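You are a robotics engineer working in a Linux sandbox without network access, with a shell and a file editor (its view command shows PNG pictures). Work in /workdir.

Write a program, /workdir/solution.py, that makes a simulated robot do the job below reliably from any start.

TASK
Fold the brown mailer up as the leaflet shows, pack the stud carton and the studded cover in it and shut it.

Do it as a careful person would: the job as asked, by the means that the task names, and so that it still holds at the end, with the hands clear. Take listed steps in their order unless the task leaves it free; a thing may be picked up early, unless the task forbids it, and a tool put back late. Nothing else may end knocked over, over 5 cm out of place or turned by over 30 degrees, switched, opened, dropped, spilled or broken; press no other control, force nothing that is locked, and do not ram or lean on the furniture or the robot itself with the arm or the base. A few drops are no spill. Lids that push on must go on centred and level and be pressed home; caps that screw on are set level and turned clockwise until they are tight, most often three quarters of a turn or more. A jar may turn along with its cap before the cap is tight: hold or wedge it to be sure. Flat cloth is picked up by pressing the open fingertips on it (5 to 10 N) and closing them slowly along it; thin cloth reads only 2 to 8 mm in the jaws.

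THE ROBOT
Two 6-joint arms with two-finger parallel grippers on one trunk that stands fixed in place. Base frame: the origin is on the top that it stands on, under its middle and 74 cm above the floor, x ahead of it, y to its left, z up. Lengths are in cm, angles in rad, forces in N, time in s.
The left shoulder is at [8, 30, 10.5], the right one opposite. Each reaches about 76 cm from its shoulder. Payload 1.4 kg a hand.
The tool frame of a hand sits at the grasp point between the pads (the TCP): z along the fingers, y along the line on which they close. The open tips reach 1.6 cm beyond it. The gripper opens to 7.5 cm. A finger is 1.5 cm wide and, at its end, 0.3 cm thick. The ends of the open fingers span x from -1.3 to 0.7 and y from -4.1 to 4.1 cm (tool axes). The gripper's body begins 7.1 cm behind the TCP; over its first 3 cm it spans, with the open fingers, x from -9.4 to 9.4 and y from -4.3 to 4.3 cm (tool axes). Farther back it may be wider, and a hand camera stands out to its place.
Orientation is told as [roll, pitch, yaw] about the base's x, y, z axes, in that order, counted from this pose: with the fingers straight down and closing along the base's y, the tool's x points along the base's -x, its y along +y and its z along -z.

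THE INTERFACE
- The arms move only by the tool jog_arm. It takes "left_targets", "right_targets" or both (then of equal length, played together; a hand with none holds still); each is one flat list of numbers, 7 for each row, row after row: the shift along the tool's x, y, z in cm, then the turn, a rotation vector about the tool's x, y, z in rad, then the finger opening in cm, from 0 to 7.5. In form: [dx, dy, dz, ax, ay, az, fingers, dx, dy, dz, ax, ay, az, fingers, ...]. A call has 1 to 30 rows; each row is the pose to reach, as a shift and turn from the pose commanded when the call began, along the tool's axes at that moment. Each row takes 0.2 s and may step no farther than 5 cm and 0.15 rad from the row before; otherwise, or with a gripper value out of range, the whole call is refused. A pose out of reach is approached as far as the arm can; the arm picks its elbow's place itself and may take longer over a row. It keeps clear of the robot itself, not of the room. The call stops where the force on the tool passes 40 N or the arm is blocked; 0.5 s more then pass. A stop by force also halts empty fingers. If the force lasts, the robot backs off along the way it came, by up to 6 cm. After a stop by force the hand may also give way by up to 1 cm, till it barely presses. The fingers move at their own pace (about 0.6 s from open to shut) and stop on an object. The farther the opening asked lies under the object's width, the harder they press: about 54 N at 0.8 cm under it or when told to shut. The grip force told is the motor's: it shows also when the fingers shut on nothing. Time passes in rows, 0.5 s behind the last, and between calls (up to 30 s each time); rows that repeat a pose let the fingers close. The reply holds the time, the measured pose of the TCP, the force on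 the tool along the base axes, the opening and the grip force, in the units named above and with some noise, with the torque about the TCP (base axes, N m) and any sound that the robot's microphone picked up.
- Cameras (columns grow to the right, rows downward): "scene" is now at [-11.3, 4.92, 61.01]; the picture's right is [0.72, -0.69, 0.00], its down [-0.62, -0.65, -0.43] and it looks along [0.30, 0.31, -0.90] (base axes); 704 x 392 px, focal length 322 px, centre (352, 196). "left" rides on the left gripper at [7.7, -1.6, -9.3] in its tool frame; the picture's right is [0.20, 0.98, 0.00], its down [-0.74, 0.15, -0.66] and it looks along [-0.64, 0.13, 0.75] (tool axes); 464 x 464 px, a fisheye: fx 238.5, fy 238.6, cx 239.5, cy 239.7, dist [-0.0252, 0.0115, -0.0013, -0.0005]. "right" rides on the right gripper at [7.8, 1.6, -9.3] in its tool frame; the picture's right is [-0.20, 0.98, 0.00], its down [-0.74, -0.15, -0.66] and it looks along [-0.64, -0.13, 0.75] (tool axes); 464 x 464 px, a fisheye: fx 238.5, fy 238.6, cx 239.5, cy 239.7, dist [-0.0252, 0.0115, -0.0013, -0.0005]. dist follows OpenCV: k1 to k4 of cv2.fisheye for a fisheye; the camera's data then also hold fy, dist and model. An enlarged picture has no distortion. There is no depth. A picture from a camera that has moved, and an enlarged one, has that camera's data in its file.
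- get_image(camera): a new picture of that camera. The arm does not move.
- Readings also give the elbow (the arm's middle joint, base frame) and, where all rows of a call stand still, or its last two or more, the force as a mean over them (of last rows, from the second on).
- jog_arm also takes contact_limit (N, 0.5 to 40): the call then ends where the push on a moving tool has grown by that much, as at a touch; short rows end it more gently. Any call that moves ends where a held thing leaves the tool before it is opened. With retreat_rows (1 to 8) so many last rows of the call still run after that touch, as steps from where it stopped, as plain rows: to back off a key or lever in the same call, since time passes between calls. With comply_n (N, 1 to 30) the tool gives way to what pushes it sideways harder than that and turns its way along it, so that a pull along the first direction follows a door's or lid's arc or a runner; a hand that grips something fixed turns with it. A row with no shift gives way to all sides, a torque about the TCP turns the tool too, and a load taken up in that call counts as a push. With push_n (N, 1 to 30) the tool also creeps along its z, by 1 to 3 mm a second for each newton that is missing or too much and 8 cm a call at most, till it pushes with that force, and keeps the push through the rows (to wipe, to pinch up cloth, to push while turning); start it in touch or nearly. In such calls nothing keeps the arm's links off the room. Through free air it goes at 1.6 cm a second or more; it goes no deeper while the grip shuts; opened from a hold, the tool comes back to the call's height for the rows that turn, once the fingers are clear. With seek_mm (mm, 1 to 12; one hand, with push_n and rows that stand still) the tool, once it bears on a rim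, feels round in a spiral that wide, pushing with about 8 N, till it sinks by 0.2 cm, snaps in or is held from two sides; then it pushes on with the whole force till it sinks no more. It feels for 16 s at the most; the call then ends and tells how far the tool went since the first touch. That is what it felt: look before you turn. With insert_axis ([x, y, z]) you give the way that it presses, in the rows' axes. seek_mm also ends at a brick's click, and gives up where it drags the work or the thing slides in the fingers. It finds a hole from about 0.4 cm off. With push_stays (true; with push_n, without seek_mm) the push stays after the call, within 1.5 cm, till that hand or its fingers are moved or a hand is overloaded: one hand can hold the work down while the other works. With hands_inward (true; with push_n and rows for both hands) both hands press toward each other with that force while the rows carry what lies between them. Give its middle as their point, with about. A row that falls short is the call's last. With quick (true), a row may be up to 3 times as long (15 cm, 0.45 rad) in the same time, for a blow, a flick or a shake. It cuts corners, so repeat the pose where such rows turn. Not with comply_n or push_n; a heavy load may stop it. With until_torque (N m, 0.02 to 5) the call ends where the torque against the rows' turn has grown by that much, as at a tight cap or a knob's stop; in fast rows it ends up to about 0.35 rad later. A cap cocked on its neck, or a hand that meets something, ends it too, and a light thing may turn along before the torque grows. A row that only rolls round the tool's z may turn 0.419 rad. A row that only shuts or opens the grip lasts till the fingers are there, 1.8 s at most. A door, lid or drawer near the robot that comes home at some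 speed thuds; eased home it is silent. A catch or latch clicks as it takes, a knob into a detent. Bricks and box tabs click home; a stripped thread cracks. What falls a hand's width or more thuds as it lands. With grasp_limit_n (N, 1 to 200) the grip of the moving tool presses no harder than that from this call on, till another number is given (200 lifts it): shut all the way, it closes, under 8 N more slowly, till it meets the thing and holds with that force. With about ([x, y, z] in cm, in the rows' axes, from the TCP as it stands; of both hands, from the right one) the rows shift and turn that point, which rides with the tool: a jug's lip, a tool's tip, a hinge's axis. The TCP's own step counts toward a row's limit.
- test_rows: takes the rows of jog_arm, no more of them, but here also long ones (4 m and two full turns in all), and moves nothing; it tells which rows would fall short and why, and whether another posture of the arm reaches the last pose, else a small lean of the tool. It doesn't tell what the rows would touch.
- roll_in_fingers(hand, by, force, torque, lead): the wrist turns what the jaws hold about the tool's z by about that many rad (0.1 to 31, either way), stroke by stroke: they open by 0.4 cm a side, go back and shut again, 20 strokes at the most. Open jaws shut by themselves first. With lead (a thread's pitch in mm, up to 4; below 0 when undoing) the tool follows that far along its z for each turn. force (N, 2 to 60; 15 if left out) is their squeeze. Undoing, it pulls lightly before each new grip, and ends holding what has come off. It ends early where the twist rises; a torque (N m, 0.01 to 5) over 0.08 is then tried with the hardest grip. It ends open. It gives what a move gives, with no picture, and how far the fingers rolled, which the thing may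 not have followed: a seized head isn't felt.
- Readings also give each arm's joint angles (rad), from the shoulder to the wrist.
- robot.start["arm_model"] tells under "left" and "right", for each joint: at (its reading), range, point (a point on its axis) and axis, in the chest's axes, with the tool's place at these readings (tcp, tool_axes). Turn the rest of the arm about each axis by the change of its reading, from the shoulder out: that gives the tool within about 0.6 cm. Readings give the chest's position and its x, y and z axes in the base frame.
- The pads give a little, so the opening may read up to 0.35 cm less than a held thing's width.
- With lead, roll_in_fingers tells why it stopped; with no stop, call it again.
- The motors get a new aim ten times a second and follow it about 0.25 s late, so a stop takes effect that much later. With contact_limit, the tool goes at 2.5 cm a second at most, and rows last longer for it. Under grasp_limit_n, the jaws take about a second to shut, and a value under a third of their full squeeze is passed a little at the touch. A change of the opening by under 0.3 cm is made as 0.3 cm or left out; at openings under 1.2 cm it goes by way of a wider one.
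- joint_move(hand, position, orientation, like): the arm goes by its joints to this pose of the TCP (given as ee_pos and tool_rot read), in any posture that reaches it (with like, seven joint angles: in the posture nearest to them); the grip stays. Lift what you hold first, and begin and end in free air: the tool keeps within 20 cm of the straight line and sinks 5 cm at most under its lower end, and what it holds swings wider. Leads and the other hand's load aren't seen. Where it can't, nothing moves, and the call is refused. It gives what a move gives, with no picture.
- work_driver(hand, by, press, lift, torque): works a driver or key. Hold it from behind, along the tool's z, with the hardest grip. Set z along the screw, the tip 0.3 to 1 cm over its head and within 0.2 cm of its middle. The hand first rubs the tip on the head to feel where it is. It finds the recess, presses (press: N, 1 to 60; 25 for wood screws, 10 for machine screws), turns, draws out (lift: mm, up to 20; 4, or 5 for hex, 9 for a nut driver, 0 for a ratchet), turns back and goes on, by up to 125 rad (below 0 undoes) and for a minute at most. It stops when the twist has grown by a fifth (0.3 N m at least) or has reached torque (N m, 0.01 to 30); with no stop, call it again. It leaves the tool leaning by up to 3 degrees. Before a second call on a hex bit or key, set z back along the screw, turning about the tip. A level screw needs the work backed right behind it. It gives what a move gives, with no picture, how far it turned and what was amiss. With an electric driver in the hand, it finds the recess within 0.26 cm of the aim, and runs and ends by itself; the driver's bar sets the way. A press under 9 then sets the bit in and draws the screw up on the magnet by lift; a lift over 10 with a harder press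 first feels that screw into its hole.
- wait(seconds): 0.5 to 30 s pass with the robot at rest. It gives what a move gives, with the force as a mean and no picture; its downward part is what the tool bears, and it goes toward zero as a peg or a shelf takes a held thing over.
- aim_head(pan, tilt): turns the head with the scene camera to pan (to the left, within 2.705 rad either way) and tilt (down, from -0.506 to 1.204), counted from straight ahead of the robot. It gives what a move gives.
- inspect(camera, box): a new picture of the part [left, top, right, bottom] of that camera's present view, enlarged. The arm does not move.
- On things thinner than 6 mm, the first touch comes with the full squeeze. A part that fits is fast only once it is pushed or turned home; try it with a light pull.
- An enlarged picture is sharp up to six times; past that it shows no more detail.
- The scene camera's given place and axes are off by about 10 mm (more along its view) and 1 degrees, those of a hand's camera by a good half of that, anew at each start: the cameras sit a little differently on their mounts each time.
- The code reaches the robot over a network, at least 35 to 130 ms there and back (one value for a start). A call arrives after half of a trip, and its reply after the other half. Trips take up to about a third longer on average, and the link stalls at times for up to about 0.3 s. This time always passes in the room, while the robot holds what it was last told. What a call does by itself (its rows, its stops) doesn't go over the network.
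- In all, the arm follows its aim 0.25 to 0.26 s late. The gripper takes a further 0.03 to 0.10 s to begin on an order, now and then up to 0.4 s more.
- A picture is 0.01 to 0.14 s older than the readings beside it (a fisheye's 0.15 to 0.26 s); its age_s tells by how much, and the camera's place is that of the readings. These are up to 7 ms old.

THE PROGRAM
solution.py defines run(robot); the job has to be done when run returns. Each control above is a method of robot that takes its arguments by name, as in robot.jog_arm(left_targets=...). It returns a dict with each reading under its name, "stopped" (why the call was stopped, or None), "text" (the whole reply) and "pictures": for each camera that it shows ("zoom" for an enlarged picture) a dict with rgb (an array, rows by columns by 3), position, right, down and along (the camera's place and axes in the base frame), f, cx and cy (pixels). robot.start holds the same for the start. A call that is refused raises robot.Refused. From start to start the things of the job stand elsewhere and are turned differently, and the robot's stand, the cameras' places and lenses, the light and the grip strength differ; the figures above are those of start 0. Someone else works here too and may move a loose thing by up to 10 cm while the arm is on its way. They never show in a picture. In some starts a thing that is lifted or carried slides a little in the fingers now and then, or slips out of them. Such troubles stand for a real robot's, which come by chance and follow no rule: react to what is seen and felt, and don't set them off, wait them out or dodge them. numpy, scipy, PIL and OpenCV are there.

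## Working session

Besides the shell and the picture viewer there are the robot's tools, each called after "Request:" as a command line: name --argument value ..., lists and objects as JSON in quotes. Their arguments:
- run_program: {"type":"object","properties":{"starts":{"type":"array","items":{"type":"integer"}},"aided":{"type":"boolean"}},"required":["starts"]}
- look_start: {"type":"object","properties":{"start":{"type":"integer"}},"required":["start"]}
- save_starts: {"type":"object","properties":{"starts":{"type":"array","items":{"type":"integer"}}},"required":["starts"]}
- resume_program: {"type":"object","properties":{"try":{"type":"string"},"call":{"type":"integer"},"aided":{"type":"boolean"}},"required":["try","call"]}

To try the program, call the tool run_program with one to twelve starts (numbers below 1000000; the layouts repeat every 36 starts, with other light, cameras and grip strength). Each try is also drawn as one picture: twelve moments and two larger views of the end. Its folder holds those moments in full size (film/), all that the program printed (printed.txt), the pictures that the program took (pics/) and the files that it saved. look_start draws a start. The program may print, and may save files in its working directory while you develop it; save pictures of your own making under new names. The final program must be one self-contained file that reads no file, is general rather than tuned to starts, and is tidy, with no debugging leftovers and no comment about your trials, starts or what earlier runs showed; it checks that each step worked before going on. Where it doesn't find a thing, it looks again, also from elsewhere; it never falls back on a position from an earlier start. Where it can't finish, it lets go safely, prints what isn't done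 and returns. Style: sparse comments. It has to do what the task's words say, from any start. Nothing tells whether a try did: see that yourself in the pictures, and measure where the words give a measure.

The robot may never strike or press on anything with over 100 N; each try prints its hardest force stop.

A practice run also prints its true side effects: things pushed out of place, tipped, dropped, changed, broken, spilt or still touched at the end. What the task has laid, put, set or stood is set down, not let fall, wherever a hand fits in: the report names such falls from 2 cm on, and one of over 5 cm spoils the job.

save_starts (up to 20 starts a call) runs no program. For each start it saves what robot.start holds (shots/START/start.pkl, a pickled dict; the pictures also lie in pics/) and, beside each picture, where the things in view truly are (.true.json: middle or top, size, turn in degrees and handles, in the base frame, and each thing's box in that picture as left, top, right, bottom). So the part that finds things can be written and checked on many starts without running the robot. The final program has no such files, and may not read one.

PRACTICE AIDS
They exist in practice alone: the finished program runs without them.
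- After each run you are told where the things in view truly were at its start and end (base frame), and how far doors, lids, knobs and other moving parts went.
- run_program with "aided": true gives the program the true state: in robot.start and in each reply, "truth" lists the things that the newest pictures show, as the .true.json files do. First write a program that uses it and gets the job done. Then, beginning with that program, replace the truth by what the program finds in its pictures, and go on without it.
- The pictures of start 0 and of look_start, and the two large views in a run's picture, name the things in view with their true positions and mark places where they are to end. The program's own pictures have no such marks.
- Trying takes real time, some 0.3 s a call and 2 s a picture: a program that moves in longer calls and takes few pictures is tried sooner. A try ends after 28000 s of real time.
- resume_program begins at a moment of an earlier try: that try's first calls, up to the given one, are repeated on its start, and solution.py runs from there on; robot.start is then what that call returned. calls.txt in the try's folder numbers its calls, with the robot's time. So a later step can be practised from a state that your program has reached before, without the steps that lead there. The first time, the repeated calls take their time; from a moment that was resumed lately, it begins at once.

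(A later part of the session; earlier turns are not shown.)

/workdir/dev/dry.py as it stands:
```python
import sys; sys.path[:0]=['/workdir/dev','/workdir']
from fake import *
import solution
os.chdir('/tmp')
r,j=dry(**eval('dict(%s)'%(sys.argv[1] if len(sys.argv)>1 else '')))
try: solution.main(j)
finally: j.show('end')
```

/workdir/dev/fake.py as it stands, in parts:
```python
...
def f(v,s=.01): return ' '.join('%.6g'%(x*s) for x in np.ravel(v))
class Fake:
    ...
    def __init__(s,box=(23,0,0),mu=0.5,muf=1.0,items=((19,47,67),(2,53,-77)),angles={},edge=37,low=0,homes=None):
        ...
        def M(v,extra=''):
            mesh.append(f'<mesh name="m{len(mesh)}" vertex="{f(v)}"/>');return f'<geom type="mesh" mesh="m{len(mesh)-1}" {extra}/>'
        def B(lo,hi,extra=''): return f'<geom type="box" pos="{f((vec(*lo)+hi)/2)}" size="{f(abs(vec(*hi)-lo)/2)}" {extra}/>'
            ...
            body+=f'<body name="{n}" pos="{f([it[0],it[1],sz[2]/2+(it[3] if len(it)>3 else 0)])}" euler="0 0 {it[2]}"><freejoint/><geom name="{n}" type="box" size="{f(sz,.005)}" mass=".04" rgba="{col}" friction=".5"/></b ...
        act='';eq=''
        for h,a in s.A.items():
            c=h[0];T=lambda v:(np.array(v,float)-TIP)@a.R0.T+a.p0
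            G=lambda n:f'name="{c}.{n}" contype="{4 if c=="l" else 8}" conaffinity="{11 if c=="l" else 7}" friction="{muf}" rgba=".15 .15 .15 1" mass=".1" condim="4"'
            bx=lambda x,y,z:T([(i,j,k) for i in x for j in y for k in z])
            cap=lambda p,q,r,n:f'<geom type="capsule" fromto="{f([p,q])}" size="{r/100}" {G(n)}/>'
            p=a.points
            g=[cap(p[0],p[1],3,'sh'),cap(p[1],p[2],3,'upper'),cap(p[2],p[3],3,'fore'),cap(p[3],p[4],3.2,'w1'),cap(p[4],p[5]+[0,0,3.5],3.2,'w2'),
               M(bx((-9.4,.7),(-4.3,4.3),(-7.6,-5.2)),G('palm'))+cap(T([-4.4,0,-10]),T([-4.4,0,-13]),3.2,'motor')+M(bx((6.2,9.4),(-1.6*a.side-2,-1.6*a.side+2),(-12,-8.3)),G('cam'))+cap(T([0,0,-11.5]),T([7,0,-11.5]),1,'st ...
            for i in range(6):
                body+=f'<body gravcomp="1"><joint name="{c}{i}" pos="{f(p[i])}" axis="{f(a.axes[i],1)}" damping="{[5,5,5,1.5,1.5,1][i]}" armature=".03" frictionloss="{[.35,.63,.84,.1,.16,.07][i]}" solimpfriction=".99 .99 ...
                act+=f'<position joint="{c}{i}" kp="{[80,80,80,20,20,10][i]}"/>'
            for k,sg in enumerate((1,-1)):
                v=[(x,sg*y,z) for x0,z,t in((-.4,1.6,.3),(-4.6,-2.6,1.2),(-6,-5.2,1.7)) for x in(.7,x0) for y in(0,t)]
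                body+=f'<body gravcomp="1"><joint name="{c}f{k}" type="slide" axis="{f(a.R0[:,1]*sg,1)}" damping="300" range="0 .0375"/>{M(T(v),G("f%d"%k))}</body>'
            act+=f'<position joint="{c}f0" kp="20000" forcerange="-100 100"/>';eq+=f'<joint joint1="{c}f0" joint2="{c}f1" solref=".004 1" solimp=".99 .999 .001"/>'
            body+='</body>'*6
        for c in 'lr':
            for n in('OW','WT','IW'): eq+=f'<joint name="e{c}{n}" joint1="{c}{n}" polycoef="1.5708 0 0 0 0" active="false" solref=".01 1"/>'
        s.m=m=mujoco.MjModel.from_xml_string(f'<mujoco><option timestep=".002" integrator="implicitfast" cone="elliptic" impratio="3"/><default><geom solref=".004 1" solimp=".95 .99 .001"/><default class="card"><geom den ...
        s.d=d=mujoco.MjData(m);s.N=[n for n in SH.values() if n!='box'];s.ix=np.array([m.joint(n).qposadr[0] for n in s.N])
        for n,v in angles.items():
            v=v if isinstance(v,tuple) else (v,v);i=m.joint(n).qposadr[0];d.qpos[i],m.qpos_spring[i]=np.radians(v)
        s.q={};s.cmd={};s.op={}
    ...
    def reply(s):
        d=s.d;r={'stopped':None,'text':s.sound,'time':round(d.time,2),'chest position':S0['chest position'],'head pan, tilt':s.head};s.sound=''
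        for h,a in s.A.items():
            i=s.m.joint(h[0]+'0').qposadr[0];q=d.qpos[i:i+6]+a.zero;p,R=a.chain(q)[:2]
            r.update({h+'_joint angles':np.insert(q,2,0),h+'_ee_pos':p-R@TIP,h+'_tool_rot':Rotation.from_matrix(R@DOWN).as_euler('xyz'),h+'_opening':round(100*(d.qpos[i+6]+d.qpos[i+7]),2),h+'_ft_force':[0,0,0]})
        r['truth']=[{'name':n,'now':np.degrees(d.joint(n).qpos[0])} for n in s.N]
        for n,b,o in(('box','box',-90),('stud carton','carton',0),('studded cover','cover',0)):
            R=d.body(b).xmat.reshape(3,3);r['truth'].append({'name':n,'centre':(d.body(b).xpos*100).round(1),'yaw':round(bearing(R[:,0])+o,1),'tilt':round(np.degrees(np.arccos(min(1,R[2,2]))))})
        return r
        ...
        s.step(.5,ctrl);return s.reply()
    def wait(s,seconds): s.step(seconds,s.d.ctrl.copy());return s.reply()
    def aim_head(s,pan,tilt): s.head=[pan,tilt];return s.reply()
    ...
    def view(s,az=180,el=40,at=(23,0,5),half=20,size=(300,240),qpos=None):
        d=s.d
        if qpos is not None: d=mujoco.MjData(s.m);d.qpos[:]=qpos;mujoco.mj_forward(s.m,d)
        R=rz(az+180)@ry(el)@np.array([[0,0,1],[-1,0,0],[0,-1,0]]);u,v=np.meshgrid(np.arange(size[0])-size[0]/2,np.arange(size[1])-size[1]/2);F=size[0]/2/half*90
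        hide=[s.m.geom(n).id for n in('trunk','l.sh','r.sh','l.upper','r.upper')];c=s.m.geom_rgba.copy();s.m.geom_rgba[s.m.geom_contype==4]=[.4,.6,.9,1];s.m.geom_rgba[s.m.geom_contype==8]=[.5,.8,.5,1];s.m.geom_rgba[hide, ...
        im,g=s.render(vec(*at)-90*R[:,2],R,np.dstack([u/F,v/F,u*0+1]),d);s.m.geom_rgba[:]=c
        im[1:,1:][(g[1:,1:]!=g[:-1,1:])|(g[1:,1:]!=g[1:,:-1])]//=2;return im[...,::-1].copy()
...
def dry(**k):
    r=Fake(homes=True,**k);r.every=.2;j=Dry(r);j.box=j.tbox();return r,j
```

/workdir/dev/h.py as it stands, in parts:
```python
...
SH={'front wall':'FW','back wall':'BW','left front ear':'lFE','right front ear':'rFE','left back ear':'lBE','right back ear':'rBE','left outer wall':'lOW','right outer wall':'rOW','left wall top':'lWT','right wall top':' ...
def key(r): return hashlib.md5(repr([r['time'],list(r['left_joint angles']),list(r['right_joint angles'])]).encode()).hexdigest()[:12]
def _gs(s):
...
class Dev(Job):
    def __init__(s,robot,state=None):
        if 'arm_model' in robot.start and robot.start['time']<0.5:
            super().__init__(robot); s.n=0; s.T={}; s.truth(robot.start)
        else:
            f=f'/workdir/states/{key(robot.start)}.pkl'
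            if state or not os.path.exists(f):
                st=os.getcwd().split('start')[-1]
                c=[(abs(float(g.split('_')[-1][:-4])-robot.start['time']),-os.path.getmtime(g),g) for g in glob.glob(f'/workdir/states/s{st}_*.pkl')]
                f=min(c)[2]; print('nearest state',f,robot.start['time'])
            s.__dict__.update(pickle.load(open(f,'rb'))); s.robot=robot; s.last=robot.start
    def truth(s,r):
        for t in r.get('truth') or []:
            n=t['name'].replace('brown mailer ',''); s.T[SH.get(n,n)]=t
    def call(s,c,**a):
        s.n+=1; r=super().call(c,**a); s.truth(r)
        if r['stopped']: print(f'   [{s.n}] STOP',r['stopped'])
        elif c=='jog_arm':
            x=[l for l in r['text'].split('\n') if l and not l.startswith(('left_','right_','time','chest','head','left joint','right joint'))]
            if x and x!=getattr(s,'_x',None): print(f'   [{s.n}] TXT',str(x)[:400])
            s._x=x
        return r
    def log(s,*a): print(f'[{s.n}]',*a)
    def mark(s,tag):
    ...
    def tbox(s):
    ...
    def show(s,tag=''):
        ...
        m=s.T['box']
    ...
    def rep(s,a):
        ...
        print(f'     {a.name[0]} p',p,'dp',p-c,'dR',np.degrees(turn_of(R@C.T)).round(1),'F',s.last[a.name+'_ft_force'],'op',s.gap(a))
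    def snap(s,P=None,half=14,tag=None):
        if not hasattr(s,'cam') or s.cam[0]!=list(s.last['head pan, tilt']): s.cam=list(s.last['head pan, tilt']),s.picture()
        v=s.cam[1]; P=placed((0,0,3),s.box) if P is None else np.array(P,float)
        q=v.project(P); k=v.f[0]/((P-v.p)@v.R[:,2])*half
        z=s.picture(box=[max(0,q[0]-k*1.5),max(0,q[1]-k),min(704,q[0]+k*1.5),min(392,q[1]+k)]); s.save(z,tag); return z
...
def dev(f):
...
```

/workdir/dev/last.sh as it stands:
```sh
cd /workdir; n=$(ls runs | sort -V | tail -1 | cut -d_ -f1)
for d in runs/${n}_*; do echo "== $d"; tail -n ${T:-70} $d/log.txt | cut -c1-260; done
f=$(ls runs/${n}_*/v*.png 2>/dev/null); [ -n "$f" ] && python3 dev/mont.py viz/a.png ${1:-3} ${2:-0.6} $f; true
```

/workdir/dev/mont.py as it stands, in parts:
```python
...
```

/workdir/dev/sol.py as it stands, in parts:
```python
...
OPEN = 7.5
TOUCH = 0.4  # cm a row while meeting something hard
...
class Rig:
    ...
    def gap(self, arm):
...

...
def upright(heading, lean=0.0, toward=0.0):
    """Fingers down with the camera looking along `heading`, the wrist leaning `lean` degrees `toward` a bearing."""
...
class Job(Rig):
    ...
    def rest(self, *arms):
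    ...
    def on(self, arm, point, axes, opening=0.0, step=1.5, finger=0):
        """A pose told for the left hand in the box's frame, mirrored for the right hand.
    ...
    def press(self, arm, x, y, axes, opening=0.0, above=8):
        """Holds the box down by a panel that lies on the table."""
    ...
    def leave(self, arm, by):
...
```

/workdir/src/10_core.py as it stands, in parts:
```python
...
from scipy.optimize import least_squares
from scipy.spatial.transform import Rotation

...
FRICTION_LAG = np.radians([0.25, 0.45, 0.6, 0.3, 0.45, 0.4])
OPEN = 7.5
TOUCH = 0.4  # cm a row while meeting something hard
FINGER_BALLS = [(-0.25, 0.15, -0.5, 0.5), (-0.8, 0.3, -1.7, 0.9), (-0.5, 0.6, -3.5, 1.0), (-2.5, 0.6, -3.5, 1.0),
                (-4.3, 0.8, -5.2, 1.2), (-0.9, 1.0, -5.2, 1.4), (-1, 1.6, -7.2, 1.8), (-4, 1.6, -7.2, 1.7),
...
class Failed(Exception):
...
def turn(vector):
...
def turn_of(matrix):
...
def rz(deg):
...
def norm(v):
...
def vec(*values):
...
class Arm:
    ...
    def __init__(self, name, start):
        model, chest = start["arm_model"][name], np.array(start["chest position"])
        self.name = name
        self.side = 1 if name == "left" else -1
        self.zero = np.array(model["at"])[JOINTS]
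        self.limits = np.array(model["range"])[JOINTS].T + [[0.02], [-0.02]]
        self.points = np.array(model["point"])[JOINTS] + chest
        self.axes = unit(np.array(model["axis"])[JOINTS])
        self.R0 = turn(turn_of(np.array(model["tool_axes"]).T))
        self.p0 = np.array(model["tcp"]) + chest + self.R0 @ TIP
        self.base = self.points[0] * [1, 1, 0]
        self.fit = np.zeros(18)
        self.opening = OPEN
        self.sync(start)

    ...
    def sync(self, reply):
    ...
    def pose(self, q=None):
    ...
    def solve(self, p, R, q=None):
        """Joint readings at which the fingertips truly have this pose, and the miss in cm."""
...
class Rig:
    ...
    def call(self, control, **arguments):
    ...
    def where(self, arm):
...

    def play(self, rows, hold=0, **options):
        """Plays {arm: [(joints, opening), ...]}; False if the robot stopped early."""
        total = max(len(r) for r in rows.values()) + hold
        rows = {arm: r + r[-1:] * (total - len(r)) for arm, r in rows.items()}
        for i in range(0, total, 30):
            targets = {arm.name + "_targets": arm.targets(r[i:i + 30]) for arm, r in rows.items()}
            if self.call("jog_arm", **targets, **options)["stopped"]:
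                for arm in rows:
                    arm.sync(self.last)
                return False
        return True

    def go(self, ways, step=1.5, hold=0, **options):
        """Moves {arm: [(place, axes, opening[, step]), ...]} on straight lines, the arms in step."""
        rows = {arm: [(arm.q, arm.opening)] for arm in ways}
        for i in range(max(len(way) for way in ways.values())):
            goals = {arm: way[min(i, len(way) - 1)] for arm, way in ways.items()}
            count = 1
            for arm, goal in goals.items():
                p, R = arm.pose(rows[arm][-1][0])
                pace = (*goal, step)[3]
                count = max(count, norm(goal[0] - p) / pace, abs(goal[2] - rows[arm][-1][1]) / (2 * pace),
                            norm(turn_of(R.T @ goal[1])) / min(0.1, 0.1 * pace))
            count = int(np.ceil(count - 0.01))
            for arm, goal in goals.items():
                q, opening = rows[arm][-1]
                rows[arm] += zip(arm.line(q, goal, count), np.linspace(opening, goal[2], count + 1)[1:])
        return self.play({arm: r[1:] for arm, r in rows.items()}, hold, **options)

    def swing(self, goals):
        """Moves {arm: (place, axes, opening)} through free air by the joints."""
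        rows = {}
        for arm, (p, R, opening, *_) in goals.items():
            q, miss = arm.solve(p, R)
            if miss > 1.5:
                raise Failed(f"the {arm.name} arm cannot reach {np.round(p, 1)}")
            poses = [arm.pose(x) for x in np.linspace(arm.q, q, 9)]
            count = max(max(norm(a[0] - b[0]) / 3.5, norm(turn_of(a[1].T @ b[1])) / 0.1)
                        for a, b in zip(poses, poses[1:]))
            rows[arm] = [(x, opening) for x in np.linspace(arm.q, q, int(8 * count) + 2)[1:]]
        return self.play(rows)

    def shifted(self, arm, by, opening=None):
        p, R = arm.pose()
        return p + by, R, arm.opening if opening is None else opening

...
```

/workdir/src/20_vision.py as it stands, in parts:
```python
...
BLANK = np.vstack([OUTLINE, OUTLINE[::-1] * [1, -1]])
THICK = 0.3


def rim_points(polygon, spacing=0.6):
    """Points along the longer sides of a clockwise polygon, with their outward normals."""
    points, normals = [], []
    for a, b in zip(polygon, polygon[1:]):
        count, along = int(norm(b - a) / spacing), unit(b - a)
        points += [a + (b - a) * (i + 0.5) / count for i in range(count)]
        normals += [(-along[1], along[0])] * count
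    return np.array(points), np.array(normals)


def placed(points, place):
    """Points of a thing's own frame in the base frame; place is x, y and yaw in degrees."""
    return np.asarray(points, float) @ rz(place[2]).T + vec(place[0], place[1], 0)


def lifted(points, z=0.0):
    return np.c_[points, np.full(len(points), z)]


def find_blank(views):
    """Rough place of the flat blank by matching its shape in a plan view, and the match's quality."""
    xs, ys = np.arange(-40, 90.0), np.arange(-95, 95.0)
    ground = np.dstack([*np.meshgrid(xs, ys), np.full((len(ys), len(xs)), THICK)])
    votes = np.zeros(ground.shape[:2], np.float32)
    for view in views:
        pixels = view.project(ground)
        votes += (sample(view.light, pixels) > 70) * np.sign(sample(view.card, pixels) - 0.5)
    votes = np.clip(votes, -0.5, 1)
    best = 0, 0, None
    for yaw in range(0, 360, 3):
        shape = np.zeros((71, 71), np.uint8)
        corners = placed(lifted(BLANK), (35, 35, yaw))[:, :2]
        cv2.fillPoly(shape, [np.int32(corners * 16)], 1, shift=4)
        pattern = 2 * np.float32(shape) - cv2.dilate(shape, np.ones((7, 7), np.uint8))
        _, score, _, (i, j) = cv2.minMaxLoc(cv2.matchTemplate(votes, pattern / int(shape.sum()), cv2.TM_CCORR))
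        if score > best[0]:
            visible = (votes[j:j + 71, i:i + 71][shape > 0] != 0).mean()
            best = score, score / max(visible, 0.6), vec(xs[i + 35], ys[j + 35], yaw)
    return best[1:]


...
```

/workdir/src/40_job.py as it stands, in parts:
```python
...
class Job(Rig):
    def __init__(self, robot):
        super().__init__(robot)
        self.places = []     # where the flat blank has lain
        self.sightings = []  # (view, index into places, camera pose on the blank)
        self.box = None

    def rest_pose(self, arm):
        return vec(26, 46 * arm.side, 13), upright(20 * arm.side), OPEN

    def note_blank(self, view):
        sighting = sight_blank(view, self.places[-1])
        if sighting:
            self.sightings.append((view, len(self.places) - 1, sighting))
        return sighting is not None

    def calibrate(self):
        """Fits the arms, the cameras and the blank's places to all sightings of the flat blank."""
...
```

View /workdir/viz/a.png

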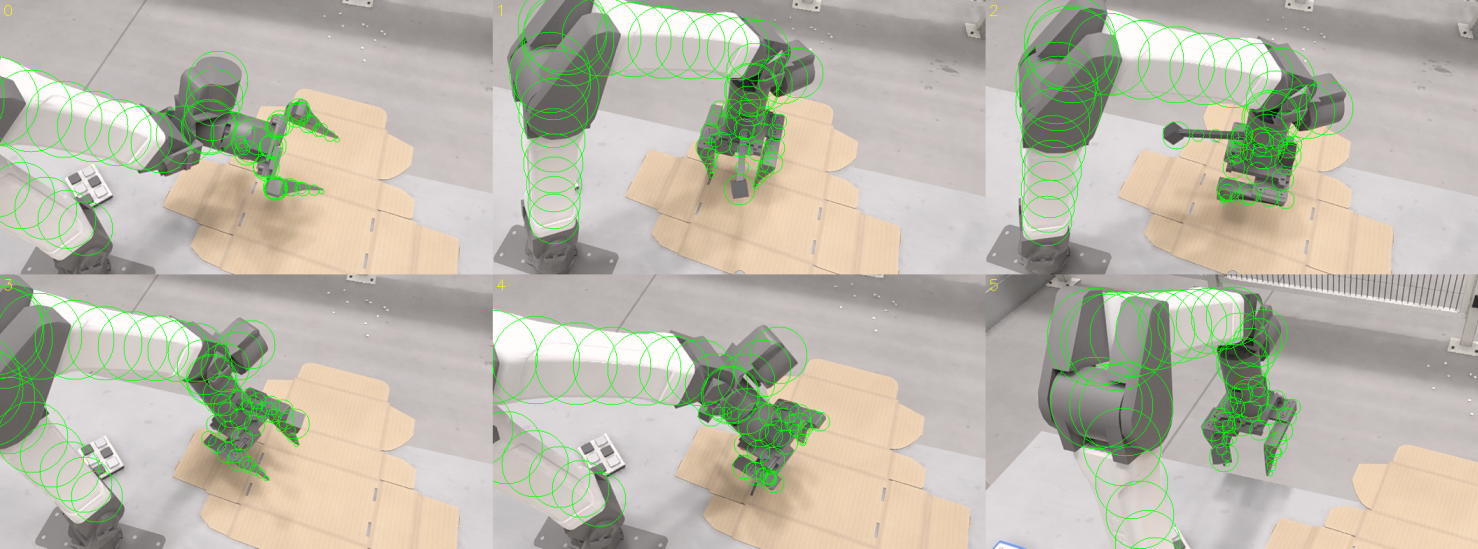

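```bash
cd /workdir; python3 - <<'E'
s=open('src/10_core.py').read()
old=s[s.index('    def swing(self, goals):'):s.index('    def shifted(')]
new='''    def room(self, balls, others):
        """How far these spheres stay from other spheres, the table, the trunk and the leaflet."""
        trunk = norm(balls[:, :2]) - TRUNK_RADIUS
        nearest = np.min([(cdist(balls[:, :3], others[:, :3]) - others[:, 3]).min(1),
                          balls[:, 2], trunk, balls[:, 0] + 4 + 0.3 * balls[:, 2]], 0)
        return (nearest - balls[:, 3]).min()

    def joint_rows(self, arm, a, b):
        poses = [arm.pose(q) for q in np.linspace(a, b, 7)]
        count = max(max(norm(p - P) / 3.5, norm(turn_of(r.T @ R)) / 0.11) for (p, r), (P, R) in zip(poses, poses[1:]))
        return list(np.linspace(a, b, int(6 * count) + 2)[1:])

    def route(self, arm, goal, opening):
        """Joint rows to the goal through free air, by way of other postures if need be."""
        other = self.right if arm is self.left else self.left
        others = np.vstack([other.balls() + [0, 0, 0, 1], self.obstacles()])

        def room(q):
            return min(self.room(arm.balls(q, width), others) for width in {opening, arm.opening})

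        ends = [(q, room(q) - 0.3) for q in (arm.q, goal)]

        def free(a, b):
            count = int(np.abs(b - a).max() / 0.05) + 2
            postures = np.linspace(a, b, count)[np.argsort(np.arange(count) * 0.618 % 1)[::-1]]
            return all(room(q) > min(2, *(r + 3 * np.abs(q - end).max() for end, r in ends)) for q in postures)

        way, random = [arm.q, goal], np.random.default_rng(0)
        for spread in np.linspace(0.1, 0.9, 1500):
            if all(free(a, b) for a, b in zip(way, way[1:])):
                return [(q, opening) for a, b in zip(way, way[1:]) for q in self.joint_rows(arm, a, b)]
            shares = np.sort(random.uniform(0, 1, (1 + (spread > 0.25), 1)), 0)
            detour = random.normal(0, spread, 6) + random.normal(0, spread / 3, (len(shares), 6))
            way = [arm.q, *np.clip(arm.q + shares * (goal - arm.q) + detour, *arm.easy), goal]
        raise Failed(f"no free way was found for the {arm.name} arm")

    def swing(self, goals):
        """Moves {arm: (place, axes, opening)} through free air, one arm after the other."""
        for arm, (p, R, opening, *_) in goals.items():
            q, miss = arm.solve(p, R)
            if miss > 1.5:
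                raise Failed(f"the {arm.name} arm cannot reach {np.round(p, 1)}")
            if np.abs(q - arm.q).max() > 0.01 or opening != arm.opening:
                self.play({arm: self.route(arm, q, opening)})

'''
s=s.replace(old,new)
old=s[s.index('    def play(self'):s.index('    def go(self')]
new='''    def play(self, rows, hold=0, **options):
        """Plays {arm: [(joints, opening), ...]}."""
        total = max(len(r) for r in rows.values()) + hold
        rows = {arm: r + r[-1:] * (total - len(r)) for arm, r in rows.items()}
        for i in range(0, total, 30):
            targets = {arm.name + "_targets": arm.targets(r[i:i + 30]) for arm, r in rows.items()}
            reply = self.call("jog_arm", **targets, **options)
            if reply["stopped"] or "out of reach" in reply["text"]:
                for arm in rows:
                    arm.sync(self.last)
                raise Failed(f"a move ended early ({reply['stopped'] or 'out of reach'})")

'''
s=s.replace(old,new).replace("        return self.play({arm: r[1:]","        self.play({arm: r[1:]")
s=s.replace("from scipy.spatial.transform","from scipy.spatial.distance import cdist\nfrom scipy.spatial.transform")
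s=s.replace("OPEN = 7.5\n","OPEN = 7.5\nTRUNK_RADIUS = 4.0\n")
s=s.replace("""        self.points = np""","""        self.easy = np.clip(self.limits, [-1.3, -0.6, 0.8, -1.3, 0.5, -2], [1.3, 1.3, 2.8, 1.5, 2.6, 2])
        self.points = np""")
open('src/10_core.py','w').write(s)

open('src/15_box.py','w').write('''
THICK = 0.3


def blank_panels():
    """Name: parent, a point and the direction of its crease, and its outline on the flat blank.

    X runs from the floor's middle toward the lid, Y to the left. Paired panels are named (kind, side).
    """
    def both(*points):
        return [*points, *((x, -y) for x, y in points[::-1])]

    ear = [(12.05, 10.5), (11.8, 13.74), (10.46, 16.24), (6.88, 16.24), (6.48, 15.85), (6.48, 10.5)]
    panels = {
        "floor": (None, (0, 0), (0, 1), both((-6.15, 10.83), (6.15, 10.83))),
        "front": ("floor", (-6.15, 0), (0, 1), both((-12.28, 10.5), (-6.15, 10.5))),
        "back": ("floor", (6.15, 0), (0, -1), both((6.15, 10.5), (12.24, 10.5))),
        "lid": ("back", (12.24, 0), (0, -1), both((12.24, 9.7), (24.26, 9.7))),
        "flap": ("lid", (24.26, 0), (0, -1), both((24.26, 9.22), (27.5, 9.22), (28.6, 8.93), (29.4, 8.12), (29.7, 7)))}
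    for side in (1, -1):
        for kind, parent, y, outline in [
                ("front ear", "front", 10.5, [(-x, y) for x, y in ear]),
                ("back ear", "back", 10.5, ear),
                ("outer", "floor", 10.83, [(-6.24, 10.83), (-6.24, 16.94), (6.24, 16.94), (6.24, 10.83)]),
                ("top", ("outer", side), 16.94, [(-5.9, 16.94), (-5.9, 17.6), (5.9, 17.6), (5.9, 16.94)]),
                ("inner", ("top", side), 17.6, [(-5.88, 17.6), (-5.67, 23.5), (5.67, 23.5), (5.88, 17.6)]),
                ("wing", "lid", 9.7, [(12.6, 9.7), (12.75, 10.67), (13.35, 11.8), (14.25, 12.7), (15.9, 13.85),
                                      (17.65, 14.85), (21.8, 14.85), (23.62, 9.7)])]:
            panels[kind, side] = parent, (0, side * y), (side, 0), [(x, side * y) for x, y in outline]
    return panels


PANELS = blank_panels()


def placed(points, place):
    """Points of a thing's own frame in the base frame; place is x, y and yaw in degrees."""
    return np.asarray(points, float) @ rz(place[2]).T + vec(place[0], place[1], 0)


def lifted(points, z=0.0):
    return np.c_[points, np.full(len(points), z)]


def panel_frames(place, folds):
    """For each panel the turn and shift that carry it from the flat blank to where it is."""
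    frames = {None: (rz(place[2]), vec(place[0], place[1], 0))}
    turns = turn([np.radians(folds.get(name, 0)) * vec(*axis, 0) for name, (_, _, axis, _) in PANELS.items()])
    for (name, (parent, point, _, _)), step in zip(PANELS.items(), turns):
        (R, t), point = frames[parent], vec(*point, THICK / 2)
        frames[name] = R @ step, t + R @ (point - step @ point)
    return frames


def panel_points(outline, spacing=1.4):
    """Points that cover a convex outline."""
    outline = np.array(outline)
    rim = np.vstack([np.linspace(a, b, int(norm(b - a) / spacing) + 1, endpoint=False)
                     for a, b in zip(outline, np.roll(outline, -1, 0))])
    return lifted(np.vstack([rim + share * (rim.mean(0) - rim) for share in (0, 0.35, 0.7)]), THICK / 2)


PANEL_POINTS = {name: panel_points(panel[3]) for name, panel in PANELS.items()}


''')
s=open('src/20_vision.py').read()
s=s.replace("THICK = 0.3\n","")
s=s.replace(s[s.index("def placed("):s.index("def find_blank")],"")
open('src/20_vision.py','w').write(s)
s=open('src/40_job.py').read()
s=s.replace("""        self.box = None

""","""        self.box = None
        self.folds = {}      # crease angles by panel
        self.things = {}     # places of what is to be packed

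    def obstacles(self):
        balls = [vec(0, 0, 0, 0)[None]]
        if self.box is not None:
            frames = panel_frames(self.box, self.folds)
            balls += [lifted(points @ frames[name][0].T + frames[name][1], 0.2) for name, points in PANEL_POINTS.items()]
        return np.vstack(balls)

""")
open('src/40_job.py','w').write(s)

s=open('dev/h.py').read()
s=s.replace("s.robot=robot; s.last=robot.start\n","""s.robot=robot; s.last=robot.start
            for k in ('folds','things'): s.__dict__.setdefault(k,{})
            for a in s.arms: a.easy=np.clip(a.limits, [-1.3, -0.6, 0.8, -1.3, 0.5, -2], [1.3, 1.3, 2.8, 1.5, 2.6, 2])
""")
s=s.replace("def key(r)","""PN={'FW':'front','BW':'back','LID':'lid','FLAP':'flap',**{c+a:(b,g) for c,g in(('l',1),('r',-1)) for a,b in dict(FE='front ear',BE='back ear',OW='outer',WT='top',IW='inner',WG='wing').items()}}
def key(r)""")
s=s.replace("    def log(s,*a)","""    def cheat(s):
        s.box=s.tbox(); s.folds={v:s.T[k]['now'] for k,v in PN.items() if k in s.T}
    def play(s,rows,*a,**k):
        n=max(map(len,rows.values())); c=t=99
        for i in range(n):
            L,R=[x.balls(*rows[x][min(i,len(rows[x])-1)]) if x in rows else x.balls() for x in s.arms]
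            c=min(c,(cdist(L[:,:3],R[:,:3])-L[:,3:]-R[:,3]).min()); B=np.vstack([L,R]); t=min(t,(norm(B[:,:2])-B[:,3]).min()-TRUNK_RADIUS)
        if c<1.5 or t<.5: print(f'   [{s.n+1}] TIGHT arms {c:.1f} trunk {t:.1f}')
        return super().play(rows,*a,**k)
    def log(s,*a)""")
s=s.replace("'left joint','right joint'))","'left joint','right joint','stops so','hardest'))")
open('dev/h.py','w').write(s)

s=open('dev/fake.py').read()
old=s[s.index("            g=[cap(p[0]"):s.index("            for i in range(6):")]
new="""            ax=a.axes;knee=p[2]+.06*(p[3]-p[2])+.22*np.cross(p[3]-p[2],ax[2]);hub=p[5]+3.7*ax[5]
            g=[cap(p[0],p[1],3,'sh'),cap(p[1],p[2],3.4,'upper'),cap(p[2],knee,4.5,'elbow')+cap(knee,p[3],3.4,'fore'),cap(p[3],hub,3.4,'w1')+cap(hub,hub+7.7*ax[4],3.3,'wm'),cap(hub,p[5],2.9,'w2'),
               M(bx((-9.6,.5),(-4.3,4.3),(-8.7,-6.6)),G('palm'))+cap(T([-4.45,0,-10]),T([-4.45,0,-14]),2.9,'motor')+M(bx((7,9.6),(-1.7*a.side-1.3,-1.7*a.side+1.3),(-12.3,-9.6)),G('cam'))+cap(T([-2,0,-12.4]),T([7,-1.6*a.side,-11.3]),.6,'stalk')]
"""
s=s.replace(old,new)
old=s[s.index("                v=[(x,sg*y,z)"):s.index("            act+=f'<position joint=\"{c}f0\"")]
new="""                sec=[(-.65,1.6,.3),(-4.1,-2.3,1.35),(-6,-3.7,2.1),(-10.2,-5.3,2.9),(-10.2,-6.6,2.9)]
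                v=''.join(M(T([(x,sg*y,z) for x0,z,t in sec[u:u+2] for x in(.55,x0) for y in(0,t)]),G("f%d%s"%(k,"'"*u)).replace('mass=".1"','mass=".025"')) for u in range(4))
                body+=f'<body gravcomp="1"><joint name="{c}f{k}" type="slide" axis="{f(a.R0[:,1]*sg,1)}" damping="300" range="0 .0375"/>{v}</body>'
"""
s=s.replace(old,new).replace("'l.upper','r.upper')","'l.upper','r.upper','l.elbow','r.elbow')").replace("j.box=j.tbox();return","j.cheat();return")
open('dev/fake.py','w').write(s)
E
cp runs/026_start13/solution.py solution.py; time python3 dev/dry.py "box=(23.4,-.7,-4)" | cut -c1-200;  cp runs/025_start13/solution.py solution.py; python3 dev/dry.py "box=(23.4,-.7,-4)" 2>&1| cut -c1-200 | head -20
```

```text
     r p [32.3  -1.19  0.29] dp [-0.08  0.14  2.09] dR [ 0.7 -0.7  0.1] F [0, 0, 0] op -0.0

15 (1.01 0.08 F[0, 0, 0] FW-0.004447869519304163) [23.4 -0.7 -4. ]
15 (-0.04 0.06 F[0, 0, 0] FW-0.010041895604160878) [23.4 -0.7 -4. ]
15 (-0.09 0.07 F[0, 0, 0] FW0.019085033273343637) [23.5 -0.7 -4.1]
15 (-0.13 0.10 F[0, 0, 0] FW0.2470491373422148) [23.5 -0.7 -4.2]
15 (-0.16 0.17 F[0, 0, 0] FW0.68819573098017) [23.5 -0.6 -4.2]
15 (-0.19 0.33 F[0, 0, 0] FW2.06790464477114) [23.6 -0.6 -4.2]
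15 (-0.25 0.77 F[0, 0, 0] FW5.779495283278035) [23.6 -0.6 -4.3]
15 (-0.39 1.42 F[0, 0, 0] FW11.4197563263423) [23.6 -0.6 -4.3]
15 (1.21 4.04 F[0, 0, 0] FW1.4097909421341284) [23.6 -0.6 -4.3]
   [13] TIGHT arms 6.1 trunk -5.1
   [14] TIGHT arms 10.3 trunk -5.1
35 (-1.88 3.17 F[0, 0, 0] FW1.4099015047178303) [23.6 -0.6 -4.3]
   [15] TIGHT arms 7.5 trunk -4.7
35 (-2.07 0.47 F[0, 0, 0] FW-0.024336956520470975) [23.6 -0.6 -4.3]
   [16] TIGHT arms 7.5 trunk -2.3
35 (-2.08 0.48 F[0, 0, 0] FW-0.009755353046367411) [23.6 -0.6 -4.3]
   [17] TIGHT arms 7.5 trunk -2.3
35 (-2.06 0.52 F[0, 0, 0] FW0.6068745352140117) [23.6 -0.6 -4.3]
   [18] TIGHT arms 7.5 trunk -2.3
35 (-2.06 0.63 F[0, 0, 0] FW1.4099177698085377) [23.6 -0.6 -4.3]
   [19] TIGHT arms 7.5 trunk -2.3
35 (-2.06 0.74 F[0, 0, 0] FW1.4099840059777562) [23.6 -0.6 -4.3]
   [20] TIGHT arms 7.5 trunk -2.3
35 (-2.06 0.98 F[0, 0, 0] FW1.4101836509061918) [23.6 -0.6 -4.3]
   [21] TIGHT arms 7.6 trunk -2.3
35 (-2.06 1.56 F[0, 0, 0] FW1.4101140657296594) [23.6 -0.6 -4.3]
   [22] TIGHT arms 9.2 trunk -5.3
35 (-1.39 2.30 F[0, 0, 0] FW1.4101540155193828) [23.6 -0.6 -4.3]
   [23] TIGHT arms 10.5 trunk -5.3
   [24] TIGHT arms 11.5 trunk -5.3
   [25] TIGHT arms -4.3 trunk -5.3
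   [26] TIGHT arms -4.4 trunk -5.3
     r p [19.15 -3.77  3.88] dp [4.9  1.14 5.68] dR [ 6.5 -8.3 -0.1] F [0, 0, 0] op -0.16
   [27] TIGHT arms -3.4 trunk -4.0
15 (0.75 0.33 F[0, 0, 0] FW1.1673343854063283 E-0.0015190066297193763) [21.2 -1.9 -3.1]
   [29] TIGHT arms 0.6 trunk 6.0
15 (-0.49 0.30 F[0, 0, 0] FW1.1203525899373694 E-0.001739198509074774) [21.1 -2.1 -3.2]
   [30] TIGHT arms 0.6 trunk 6.0
15 (-0.58 0.32 F[0, 0, 0] FW1.1496678537882992 E-0.0016906779486459663) [21.1 -2.2 -3.2]
   [31] TIGHT arms 0.5 trunk 6.0
15 (-0.68 0.35 F[0, 0, 0] FW1.2144781382543646 E-0.0016940388018319129) [21.1 -2.2 -3.2]
   [32] TIGHT arms 0.5 trunk 6.0
15 (-0.80 0.60 F[0, 0, 0] FW1.2199071433492508 E-0.0016942489362515864) [21.1 -2.2 -3.2]
   [33] TIGHT arms 0.6 trunk 6.0
15 (-1.42 1.91 F[0, 0, 0] FW1.371663506050257 E-0.0016918248137899503) [21.  -2.2 -3.1]
15 (1.19 4.02 F[0, 0, 0] FW1.3988662600565818 E-0.0016908007798761228) [21.  -2.2 -3.1]
[34] t=61.6 end box [21.  -2.2 -3.1]  
        hits r.f0/BW:6.5 r.f1/BW:5.9 l.f1/table:13.8 l.f1/FW:6.2 l.fore/trunk:74.3 l.w1/trunk:15.1 l.f0'''/r.palm:25.7 l.f0''/r.f0'':10.6 l.f0'''/r.f0'':41.3 l.f0'''/r.f0''':21.2 l.f0''/r.f0''':10.6 l
     r p [23.1  -6.68  0.49] dp [0.16 0.5  2.29] dR [ 2.  -0.3 -0.7] F [0, 0, 0] op 7.5
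   [3] TIGHT arms 0.9 trunk 1.0
   [4] TIGHT arms -1.3 trunk 1.0
   [5] TIGHT arms -2.5 trunk 1.4
   [8] TIGHT arms -2.0 trunk 3.9
   [9] TIGHT arms -2.3 trunk 1.0
15 0 (-1.12 4.30 F[0, 0, 0] FW2.3225006762687106) (-2.81 4.58 F[0, 0, 0] FW1.972117131045354) (-2.78 4.70 F[0, 0, 0] FW1.5875776070922065) 0.7500505333009861 [23.7 -0.5 -3.9]
   [10] TIGHT arms -0.3 trunk 1.7
   [11] TIGHT arms -2.5 trunk 2.4
   [12] TIGHT arms -2.2 trunk 2.8
   [15] TIGHT arms -1.8 trunk 5.4
   [16] TIGHT arms -2.5 trunk 2.4
5 0 (0.25 5.55 F[0, 0, 0] FW2.748320803986408) (-1.43 5.82 F[0, 0, 0] FW2.5276978101047396) (-1.43 5.86 F[0, 0, 0] FW1.9488474552125878) 0.7556029752095391 [23.9 -0.6 -3.5]
   [17] TIGHT arms 0.7 trunk 1.6
   [18] TIGHT arms 1.4 trunk 1.6
   [19] TIGHT arms 1.2 trunk 2.0
15 25 (1.06 0.25 F[0, 0, 0] FW0.43115004195529083) (-0.08 0.66 F[0, 0, 0] FW2.9269280467080296) (-0.15 0.90 F[0, 0, 0] FW4.974503328652485) 0.10675777703058832 [24.  -0.5 -3.9]
   [23] TIGHT arms 0.1 trunk 3.0
   [24] TIGHT arms 0.2 trunk 3.4
   [25] TIGHT arms 1.2 trunk 6.0
real	0m12.343s
user	0m12.303s
sys	0m0.097s
```

```bash
cd /workdir; sed -i "s/'now':np.degrees(d.joint(n).qpos\[0\])}/'now':round(np.degrees(d.joint(n).qpos[0]),1)}/" dev/fake.py
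sed -i "s/^    def wait(s,seconds)/    def test_rows(s,**k): return {'stopped':None,'text':'ok'}\n    def wait(s,seconds)/" dev/fake.py
python3 - <<'E'
s=open('dev/h.py').read()
s=s.replace("    def snap(","""    def tip(s,a,f=0,tag=''):
        p,R=s.where(a); t=(p+a.side*f*R[:,1]*s.gap(a)/2-[*s.box[:2],0])@rz(s.box[2])*[1,a.side,1]
        s.show(f"{tag} tip {t} F{s.last[a.name+'_ft_force']} op {s.gap(a)}")
    def snap(""")
open('dev/h.py','w').write(s)
E
cat > solution.py <<'E'
import sys; sys.path.insert(0,'/workdir/dev')
from h import *
def main(j):
    hand=j.left
    j.press(j.right, 9, 0, upright(-60), 0, above=5); j.rep(j.right)
    for l,Y in ((15,3.5),(35,8)):
        j.cheat(); R=upright(-90,l,180); zz=-.3
        at=lambda out,z,step=1.5: j.on(hand,(-12.28-out,Y,z),R,OPEN,step,finger=-1)
        j.swing({hand: at(1.0, 4)})
        if l==15:
            p,R0=hand.commanded; rows=[[*(R0.T@vec(-i*.5,0,0)),0,0,0,7.5] for i in range(1,20)]
            print(j.call('test_rows',left_targets=np.ravel(rows).tolist())['text'][:200], [round((norm(B[:,:2])-B[:,3]).min(),1).item() for i in range(1,20,2) for B in [hand.balls(hand.solve(hand.pose()[0]-[i*.5,0,0],hand.pose()[1])[0])]])
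        j.go({hand:[at(1.0,.8),at(1.0,zz,TOUCH)]}); j.tip(hand,-1)
        j.go({hand:[at(-1.8,zz,TOUCH)]}); j.tip(hand,-1)
        for z in (0,.15,.3,.5,.9,1.5):
            j.go({hand:[at(-1.8,z,.1)]}); j.tip(hand,-1,j.T['FW']['now'])
        j.go({hand:[at(1.2,1.5),at(1.2,4)]})
    j.rest(hand); j.leave(j.right,(0,0,6))
    j.press(j.right, -9, 6, upright(-90,20,90), 0, above=5); j.rep(j.right)
    for l in (15,):
        j.cheat(); R=upright(0,l,90); zz=-.3
        at=lambda out,z,step=1.5: j.on(hand,(-9,16.24+out,z),R,OPEN,step,finger=1)
        j.swing({hand: at(1.0, 4)})
        j.go({hand:[at(1.0,.8),at(1.0,zz,TOUCH)]})
        j.go({hand:[at(-1.8,zz,TOUCH)]}); j.tip(hand,1)
        for z in (0,.3,.9,2):
            j.go({hand:[at(-1.8,z,.4)]}); j.tip(hand,1)
        j.go({hand:[at(1.2,2),at(1.2,4)]}); j.show()
run=dev(main)
E
python3 dev/dry.py "box=(23.4,-.7,-4)" | grep -v hits | cut -c1-200
```

```text
     r p [32.3  -1.19  0.29] dp [-0.08  0.14  2.09] dR [ 0.7 -0.7  0.1] F [0, 0, 0] op -0.0
ok [4.5, 3.5, 2.5, 1.5, 0.5, -0.5, -1.5, -2.3, -3.0, -3.0]
[5] t=13.2  tip [-13.29   3.52   0.08] F[0, 0, 0] op 7.49 box [23.4 -0.7 -4. ]  
[6] t=15.1  tip [-12.24   3.46   0.06] F[0, 0, 0] op 7.55 box [23.4 -0.7 -4. ]  
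[7] t=16.2 0.0 tip [-12.19   3.48   0.07] F[0, 0, 0] op 7.55 box [23.5 -0.7 -4.1]  
[8] t=17.1 0.2 tip [-12.15   3.56   0.1 ] F[0, 0, 0] op 7.54 box [23.5 -0.7 -4.2]  
[9] t=18.0 0.7 tip [-12.12   3.59   0.17] F[0, 0, 0] op 7.54 box [23.5 -0.6 -4.2]  
[10] t=18.9 2.1 tip [-12.09   3.61   0.33] F[0, 0, 0] op 7.54 box [23.6 -0.6 -4.2]  FW=2
[11] t=20.2 5.8 tip [-12.03   3.62   0.77] F[0, 0, 0] op 7.54 box [23.6 -0.6 -4.3]  FW=6
[12] t=21.9 11.4 tip [-11.89   3.62   1.42] F[0, 0, 0] op 7.53 box [23.6 -0.6 -4.3]  FW=11
   [14] TIGHT arms 6.8 trunk -5.0
   [15] TIGHT arms 11.1 trunk -5.0
[15] t=26.2  tip [-10.73   2.86   3.28] F[0, 0, 0] op 7.5 box [23.6 -0.6 -4.3]  
   [16] TIGHT arms 8.6 trunk -4.5
[16] t=28.1  tip [-10.43   6.94   0.47] F[0, 0, 0] op 7.48 box [23.6 -0.6 -4.3]  
   [17] TIGHT arms 8.6 trunk -1.6
[17] t=29.2 0.3 tip [-10.37   7.57   0.51] F[0, 0, 0] op 7.5 box [23.6 -0.6 -4.4]  
   [18] TIGHT arms 8.6 trunk -1.6
[18] t=30.1 0.6 tip [-10.37   7.72   0.53] F[0, 0, 0] op 7.5 box [23.6 -0.6 -4.4]  
   [19] TIGHT arms 8.6 trunk -1.6
[19] t=31.0 1.1 tip [-10.38   7.86   0.57] F[0, 0, 0] op 7.5 box [23.6 -0.6 -4.4]  
   [20] TIGHT arms 8.6 trunk -1.6
[20] t=31.9 1.4 tip [-10.38   7.96   0.65] F[0, 0, 0] op 7.5 box [23.6 -0.6 -4.4]  
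   [21] TIGHT arms 8.6 trunk -1.6
[21] t=33.2 1.4 tip [-10.38   8.02   0.95] F[0, 0, 0] op 7.5 box [23.6 -0.6 -4.4]  
   [22] TIGHT arms 8.7 trunk -1.6
[22] t=34.9 1.4 tip [-10.37   8.02   1.55] F[0, 0, 0] op 7.5 box [23.6 -0.6 -4.4]  
   [23] TIGHT arms 10.1 trunk -5.2
   [24] TIGHT arms 0.2 trunk -2.4
     r p [14.31 -5.19  0.4 ] dp [0.13 0.72 2.2 ] dR [ 2.1 -0.4 -0.5] F [0, 0, 0] op -0.0
[31] t=59.8  tip [-9.08 16.99  0.05] F[0, 0, 0] op 7.56 box [24.  -0.2 -4.8]  
[32] t=60.5  tip [-9.1  16.46  0.06] F[0, 0, 0] op 7.55 box [24.  -0.2 -4.8]  
[33] t=61.2  tip [-9.19 16.41  0.07] F[0, 0, 0] op 7.55 box [24.  -0.2 -4.7]  
[34] t=62.1  tip [-9.33 16.35  0.49] F[0, 0, 0] op 7.54 box [24.  -0.3 -4.7]  lFE=4
[35] t=63.2  tip [-9.36 16.09  1.71] F[0, 0, 0] op 7.54 box [24.  -0.3 -4.6]  lFE=16
[36] t=64.5  box [24.  -0.3 -4.6]  lFE=6
[36] t=64.5 end box [24.  -0.3 -4.6]  lFE=6
```

```bash
cd /workdir; sed -i 's/((15,3.5),(35,8))/((15,3.5),(22,8))/' solution.py; python3 dev/dry.py "box=(23.4,-.7,-4)" | grep TIGHT
```

```text
   [14] TIGHT arms 6.6 trunk -0.2
   [15] TIGHT arms 8.8 trunk -0.2
   [16] TIGHT arms 6.3 trunk 0.2
   [23] TIGHT arms 7.7 trunk -0.4
```

Request:
resume_program --try "021_start13" --call 138 --aided true

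```text
start 13: the program ran to its end; ended at 298 s after 15 calls; force stops 0; side effects: spares box back is still touched; picture: runs/028_start13/film.png
truly, at the start (base frame, cm): brown mailer middle [21.8, 1.4, 0.2], turned 79.0 degrees; stud carton middle [9.1, 60.9, 1.0], turned -2.0 degrees; brown mailer inside top [21.4, 1.5, 0.3], turned 79.0 degrees; studded cover middle [19.3, 36.6, 0.9], turned -129.0 degrees; brown mailer left front ear middle [28.2, -13.3, 0.2], turned to -0.0 degrees (shut 90.0, open 0.0); brown mailer left inner wall middle [17.9, -18.8, 0.2], turned to 0.0 degrees (shut 90.0, open 0.0); brown mailer left wall top middle [18.6, -15.6, 0.2], turned to 0.0 degrees (shut 90.0, open 0.0); brown mailer left outer wall middle [19.2, -12.2, 0.2], turned to 0.0 degrees (shut 90.0, open 0.0); brown mailer front wall middle [30.8, -0.3, 0.2], turned to 0.0 degrees (shut 90.0, open 0.0); brown mailer left back ear middle [10.4, -9.9, 0.2], turned to 0.0 degrees (shut 90.0, open 0.0); brown mailer right inner wall middle [25.6, 21.7, 0.2], turned to 0.0 degrees (shut 90.0, open 0.0); brown mailer back wall middle [12.7, 3.1, 0.2], turned to -0.0 degrees (shut 90.0, open 0.0); brown mailer right front ear middle [33.2, 12.7, 0.2], turned to -0.0 degrees (shut 90.0, open 0.0); brown mailer right wall top middle [25.0, 18.4, 0.2], turned to 0.0 degrees (shut 90.0, open 0.0)
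truly, at the end (base frame, cm): brown mailer middle [23.4, -0.7, 0.2], turned -94.0 degrees; stud carton middle [9.1, 60.9, 1.0], turned -2.0 degrees; brown mailer inside top [23.8, -0.7, 0.3], turned -94.0 degrees; studded cover middle [19.3, 36.6, 0.9], turned -129.0 degrees; brown mailer back wall middle [32.6, -1.4, 0.2], turned to -0.0 degrees (shut 90.0, open 0.0); brown mailer left front ear middle [15.4, 13.2, 0.2], turned to 0.9 degrees (shut 90.0, open 0.0); brown mailer lid middle [41.6, -2.1, 0.2], turned to 0.0 degrees (shut 90.0, open 0.0); brown mailer front wall middle [14.3, 0.0, 0.2], turned to 0.9 degrees (shut 90.0, open 0.0); brown mailer left outer wall middle [24.5, 13.1, 0.2], turned to 0.1 degrees (shut 90.0, open 0.0); brown mailer left back ear middle [33.5, 11.8, 0.2], turned to 0.4 degrees (shut 90.0, open 0.0); brown mailer right back ear middle [31.4, -14.6, 0.2], turned to 0.5 degrees (shut 90.0, open 0.0); brown mailer left wall top middle [24.8, 16.5, 0.2], turned to 0.4 degrees (shut 90.0, open 0.0); brown mailer left lid wing middle [42.7, 9.8, 0.2], turned to 0.3 degrees (shut 90.0, open 0.0); brown mailer right lid wing middle [40.8, -14.1, 0.2], turned to 0.4 degrees (shut 90.0, open 0.0); brown mailer right outer wall middle [22.3, -14.6, 0.2], turned to 0.1 degrees (shut 90.0, open 0.0); brown mailer left inner wall middle [25.0, 19.8, 0.2], turned to -0.0 degrees (shut 90.0, open 0.0)
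truly, parts that move: brown mailer left front ear turns from 90 (shut) to 0 (open) degrees: -0 at the start, -0 to 0.9 on the way, 0.9 at the end; brown mailer left inner wall turns from 90 (shut) to 0 (open) degrees: 0 at the start, 0 to 0 on the way, -0 at the end; brown mailer left wall top turns from 90 (shut) to 0 (open) degrees: 0 at the start, 0 to 0.4 on the way, 0.4 at the end; brown mailer left outer wall turns from 90 (shut) to 0 (open) degrees: 0 at the start, 0 to 0.1 on the way, 0.1 at the end; brown mailer front wall turns from 90 (shut) to 0 (open) degrees: 0 at the start, 0 to 0.9 on the way, 0.9 at the end; brown mailer left back ear turns from 90 (shut) to 0 (open) degrees: 0 at the start, 0 to 0.4 on the way, 0.4 at the end; brown mailer right inner wall turns from 90 (shut) to 0 (open) degrees: 0 at the start, 0 to 0 on the way, -0 at the end; brown mailer back wall turns from 90 (shut) to 0 (open) degrees: -0 at the start, -0 to 3.7 on the way, -0 at the end
```

```bash
cd /workdir; sh dev/last.sh
```

```text
== runs/028_start13
     r p [32.07 -1.14 -0.06] dp [-0.28  0.12  1.74] dR [ 0.6  0.  -0.3] F [3.3, 3.5, 11.7] op 0.0
left hand would fall short: row 6, 7, 8, 9, 10, 11, 12, 13, 14, 15, 16, 17, 18, 19 (row 6: the arm would meet the robot's body; short by 0.3 cm and 0.0 rad; no clear posture reaches the last pose from [4.4, 3.4, 2.4, 1.4, 0.4, -0.6, -1.6, -2.4, -3.2, -3.1]
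[143]  tip [-13.16   3.64  -0.13] F[-0.4, 1.2, 4.3] op 7.46 box [23.4 -0.7 -4. ]  
[144]  tip [-11.94   3.69  -0.09] F[-4.4, 4.0, 0.6] op 7.49 box [23.4 -0.7 -4. ]  
[145] 0.1 tip [-11.94   3.72  -0.08] F[-4.1, 2.2, -0.8] op 7.49 box [23.4 -0.7 -4. ]  
[146] 0.1 tip [-11.94   3.7    0.09] F[-3.4, 1.8, -1.7] op 7.49 box [23.4 -0.7 -4. ] tilt 1 
[147] 0.1 tip [-11.96   3.69   0.13] F[-3.1, 0.4, -2.0] op 7.49 box [23.4 -0.7 -4. ] tilt 1 
[148] 0.1 tip [-11.9    3.71   0.26] F[-4.2, 1.1, -2.3] op 7.49 box [23.4 -0.7 -4. ] tilt 1 
[149] 0.1 tip [-11.9    3.69   0.67] F[-3.8, -0.9, -2.3] op 7.49 box [23.4 -0.7 -4. ] tilt 2 BW=2
[150] 0.7 tip [-11.85   3.71   1.21] F[-3.7, 0.5, -2.1] op 7.49 box [23.4 -0.7 -4. ] tilt 4 BW=4
   [152] TIGHT arms 7.1 trunk -0.6
   [153] TIGHT arms 8.9 trunk -0.7
   [153] TXT ["left hand out of reach, approached as far as the arm can: row 3 (row 3: the arm would meet the robot's body; short by 1.3 cm and 0.0 rad)"]
Traceback (most recent call last):
  File "/workdir/dev/h.py", line 79, in run
    try: f(j)
         ~^^^
  File "solution.py", line 13, in main
    j.go({hand:[at(1.0,.8),at(1.0,zz,TOUCH)]}); j.tip(hand,-1)
    ~~~~^^^^^^^^^^^^^^^^^^^^^^^^^^^^^^^^^^^^^^
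  File "/workdir/dev/sol.py", line 227, in go
    self.play({arm: r[1:] for arm, r in rows.items()}, hold, **options)
    ~~~~~~~~~^^^^^^^^^^^^^^^^^^^^^^^^^^^^^^^^^^^^^^^^^^^^^^^^^^^^^^^^^^
  File "/workdir/dev/h.py", line 48, in play
    return super().play(rows,*a,**k)
           ~~~~~~~~~~~~^^^^^^^^^^^^^
  File "/workdir/dev/sol.py", line 210, in play
    raise Failed(f"a move ended early ({reply['stopped'] or 'out of reach'})")
sol.Failed: a move ended early (out of reach)
```

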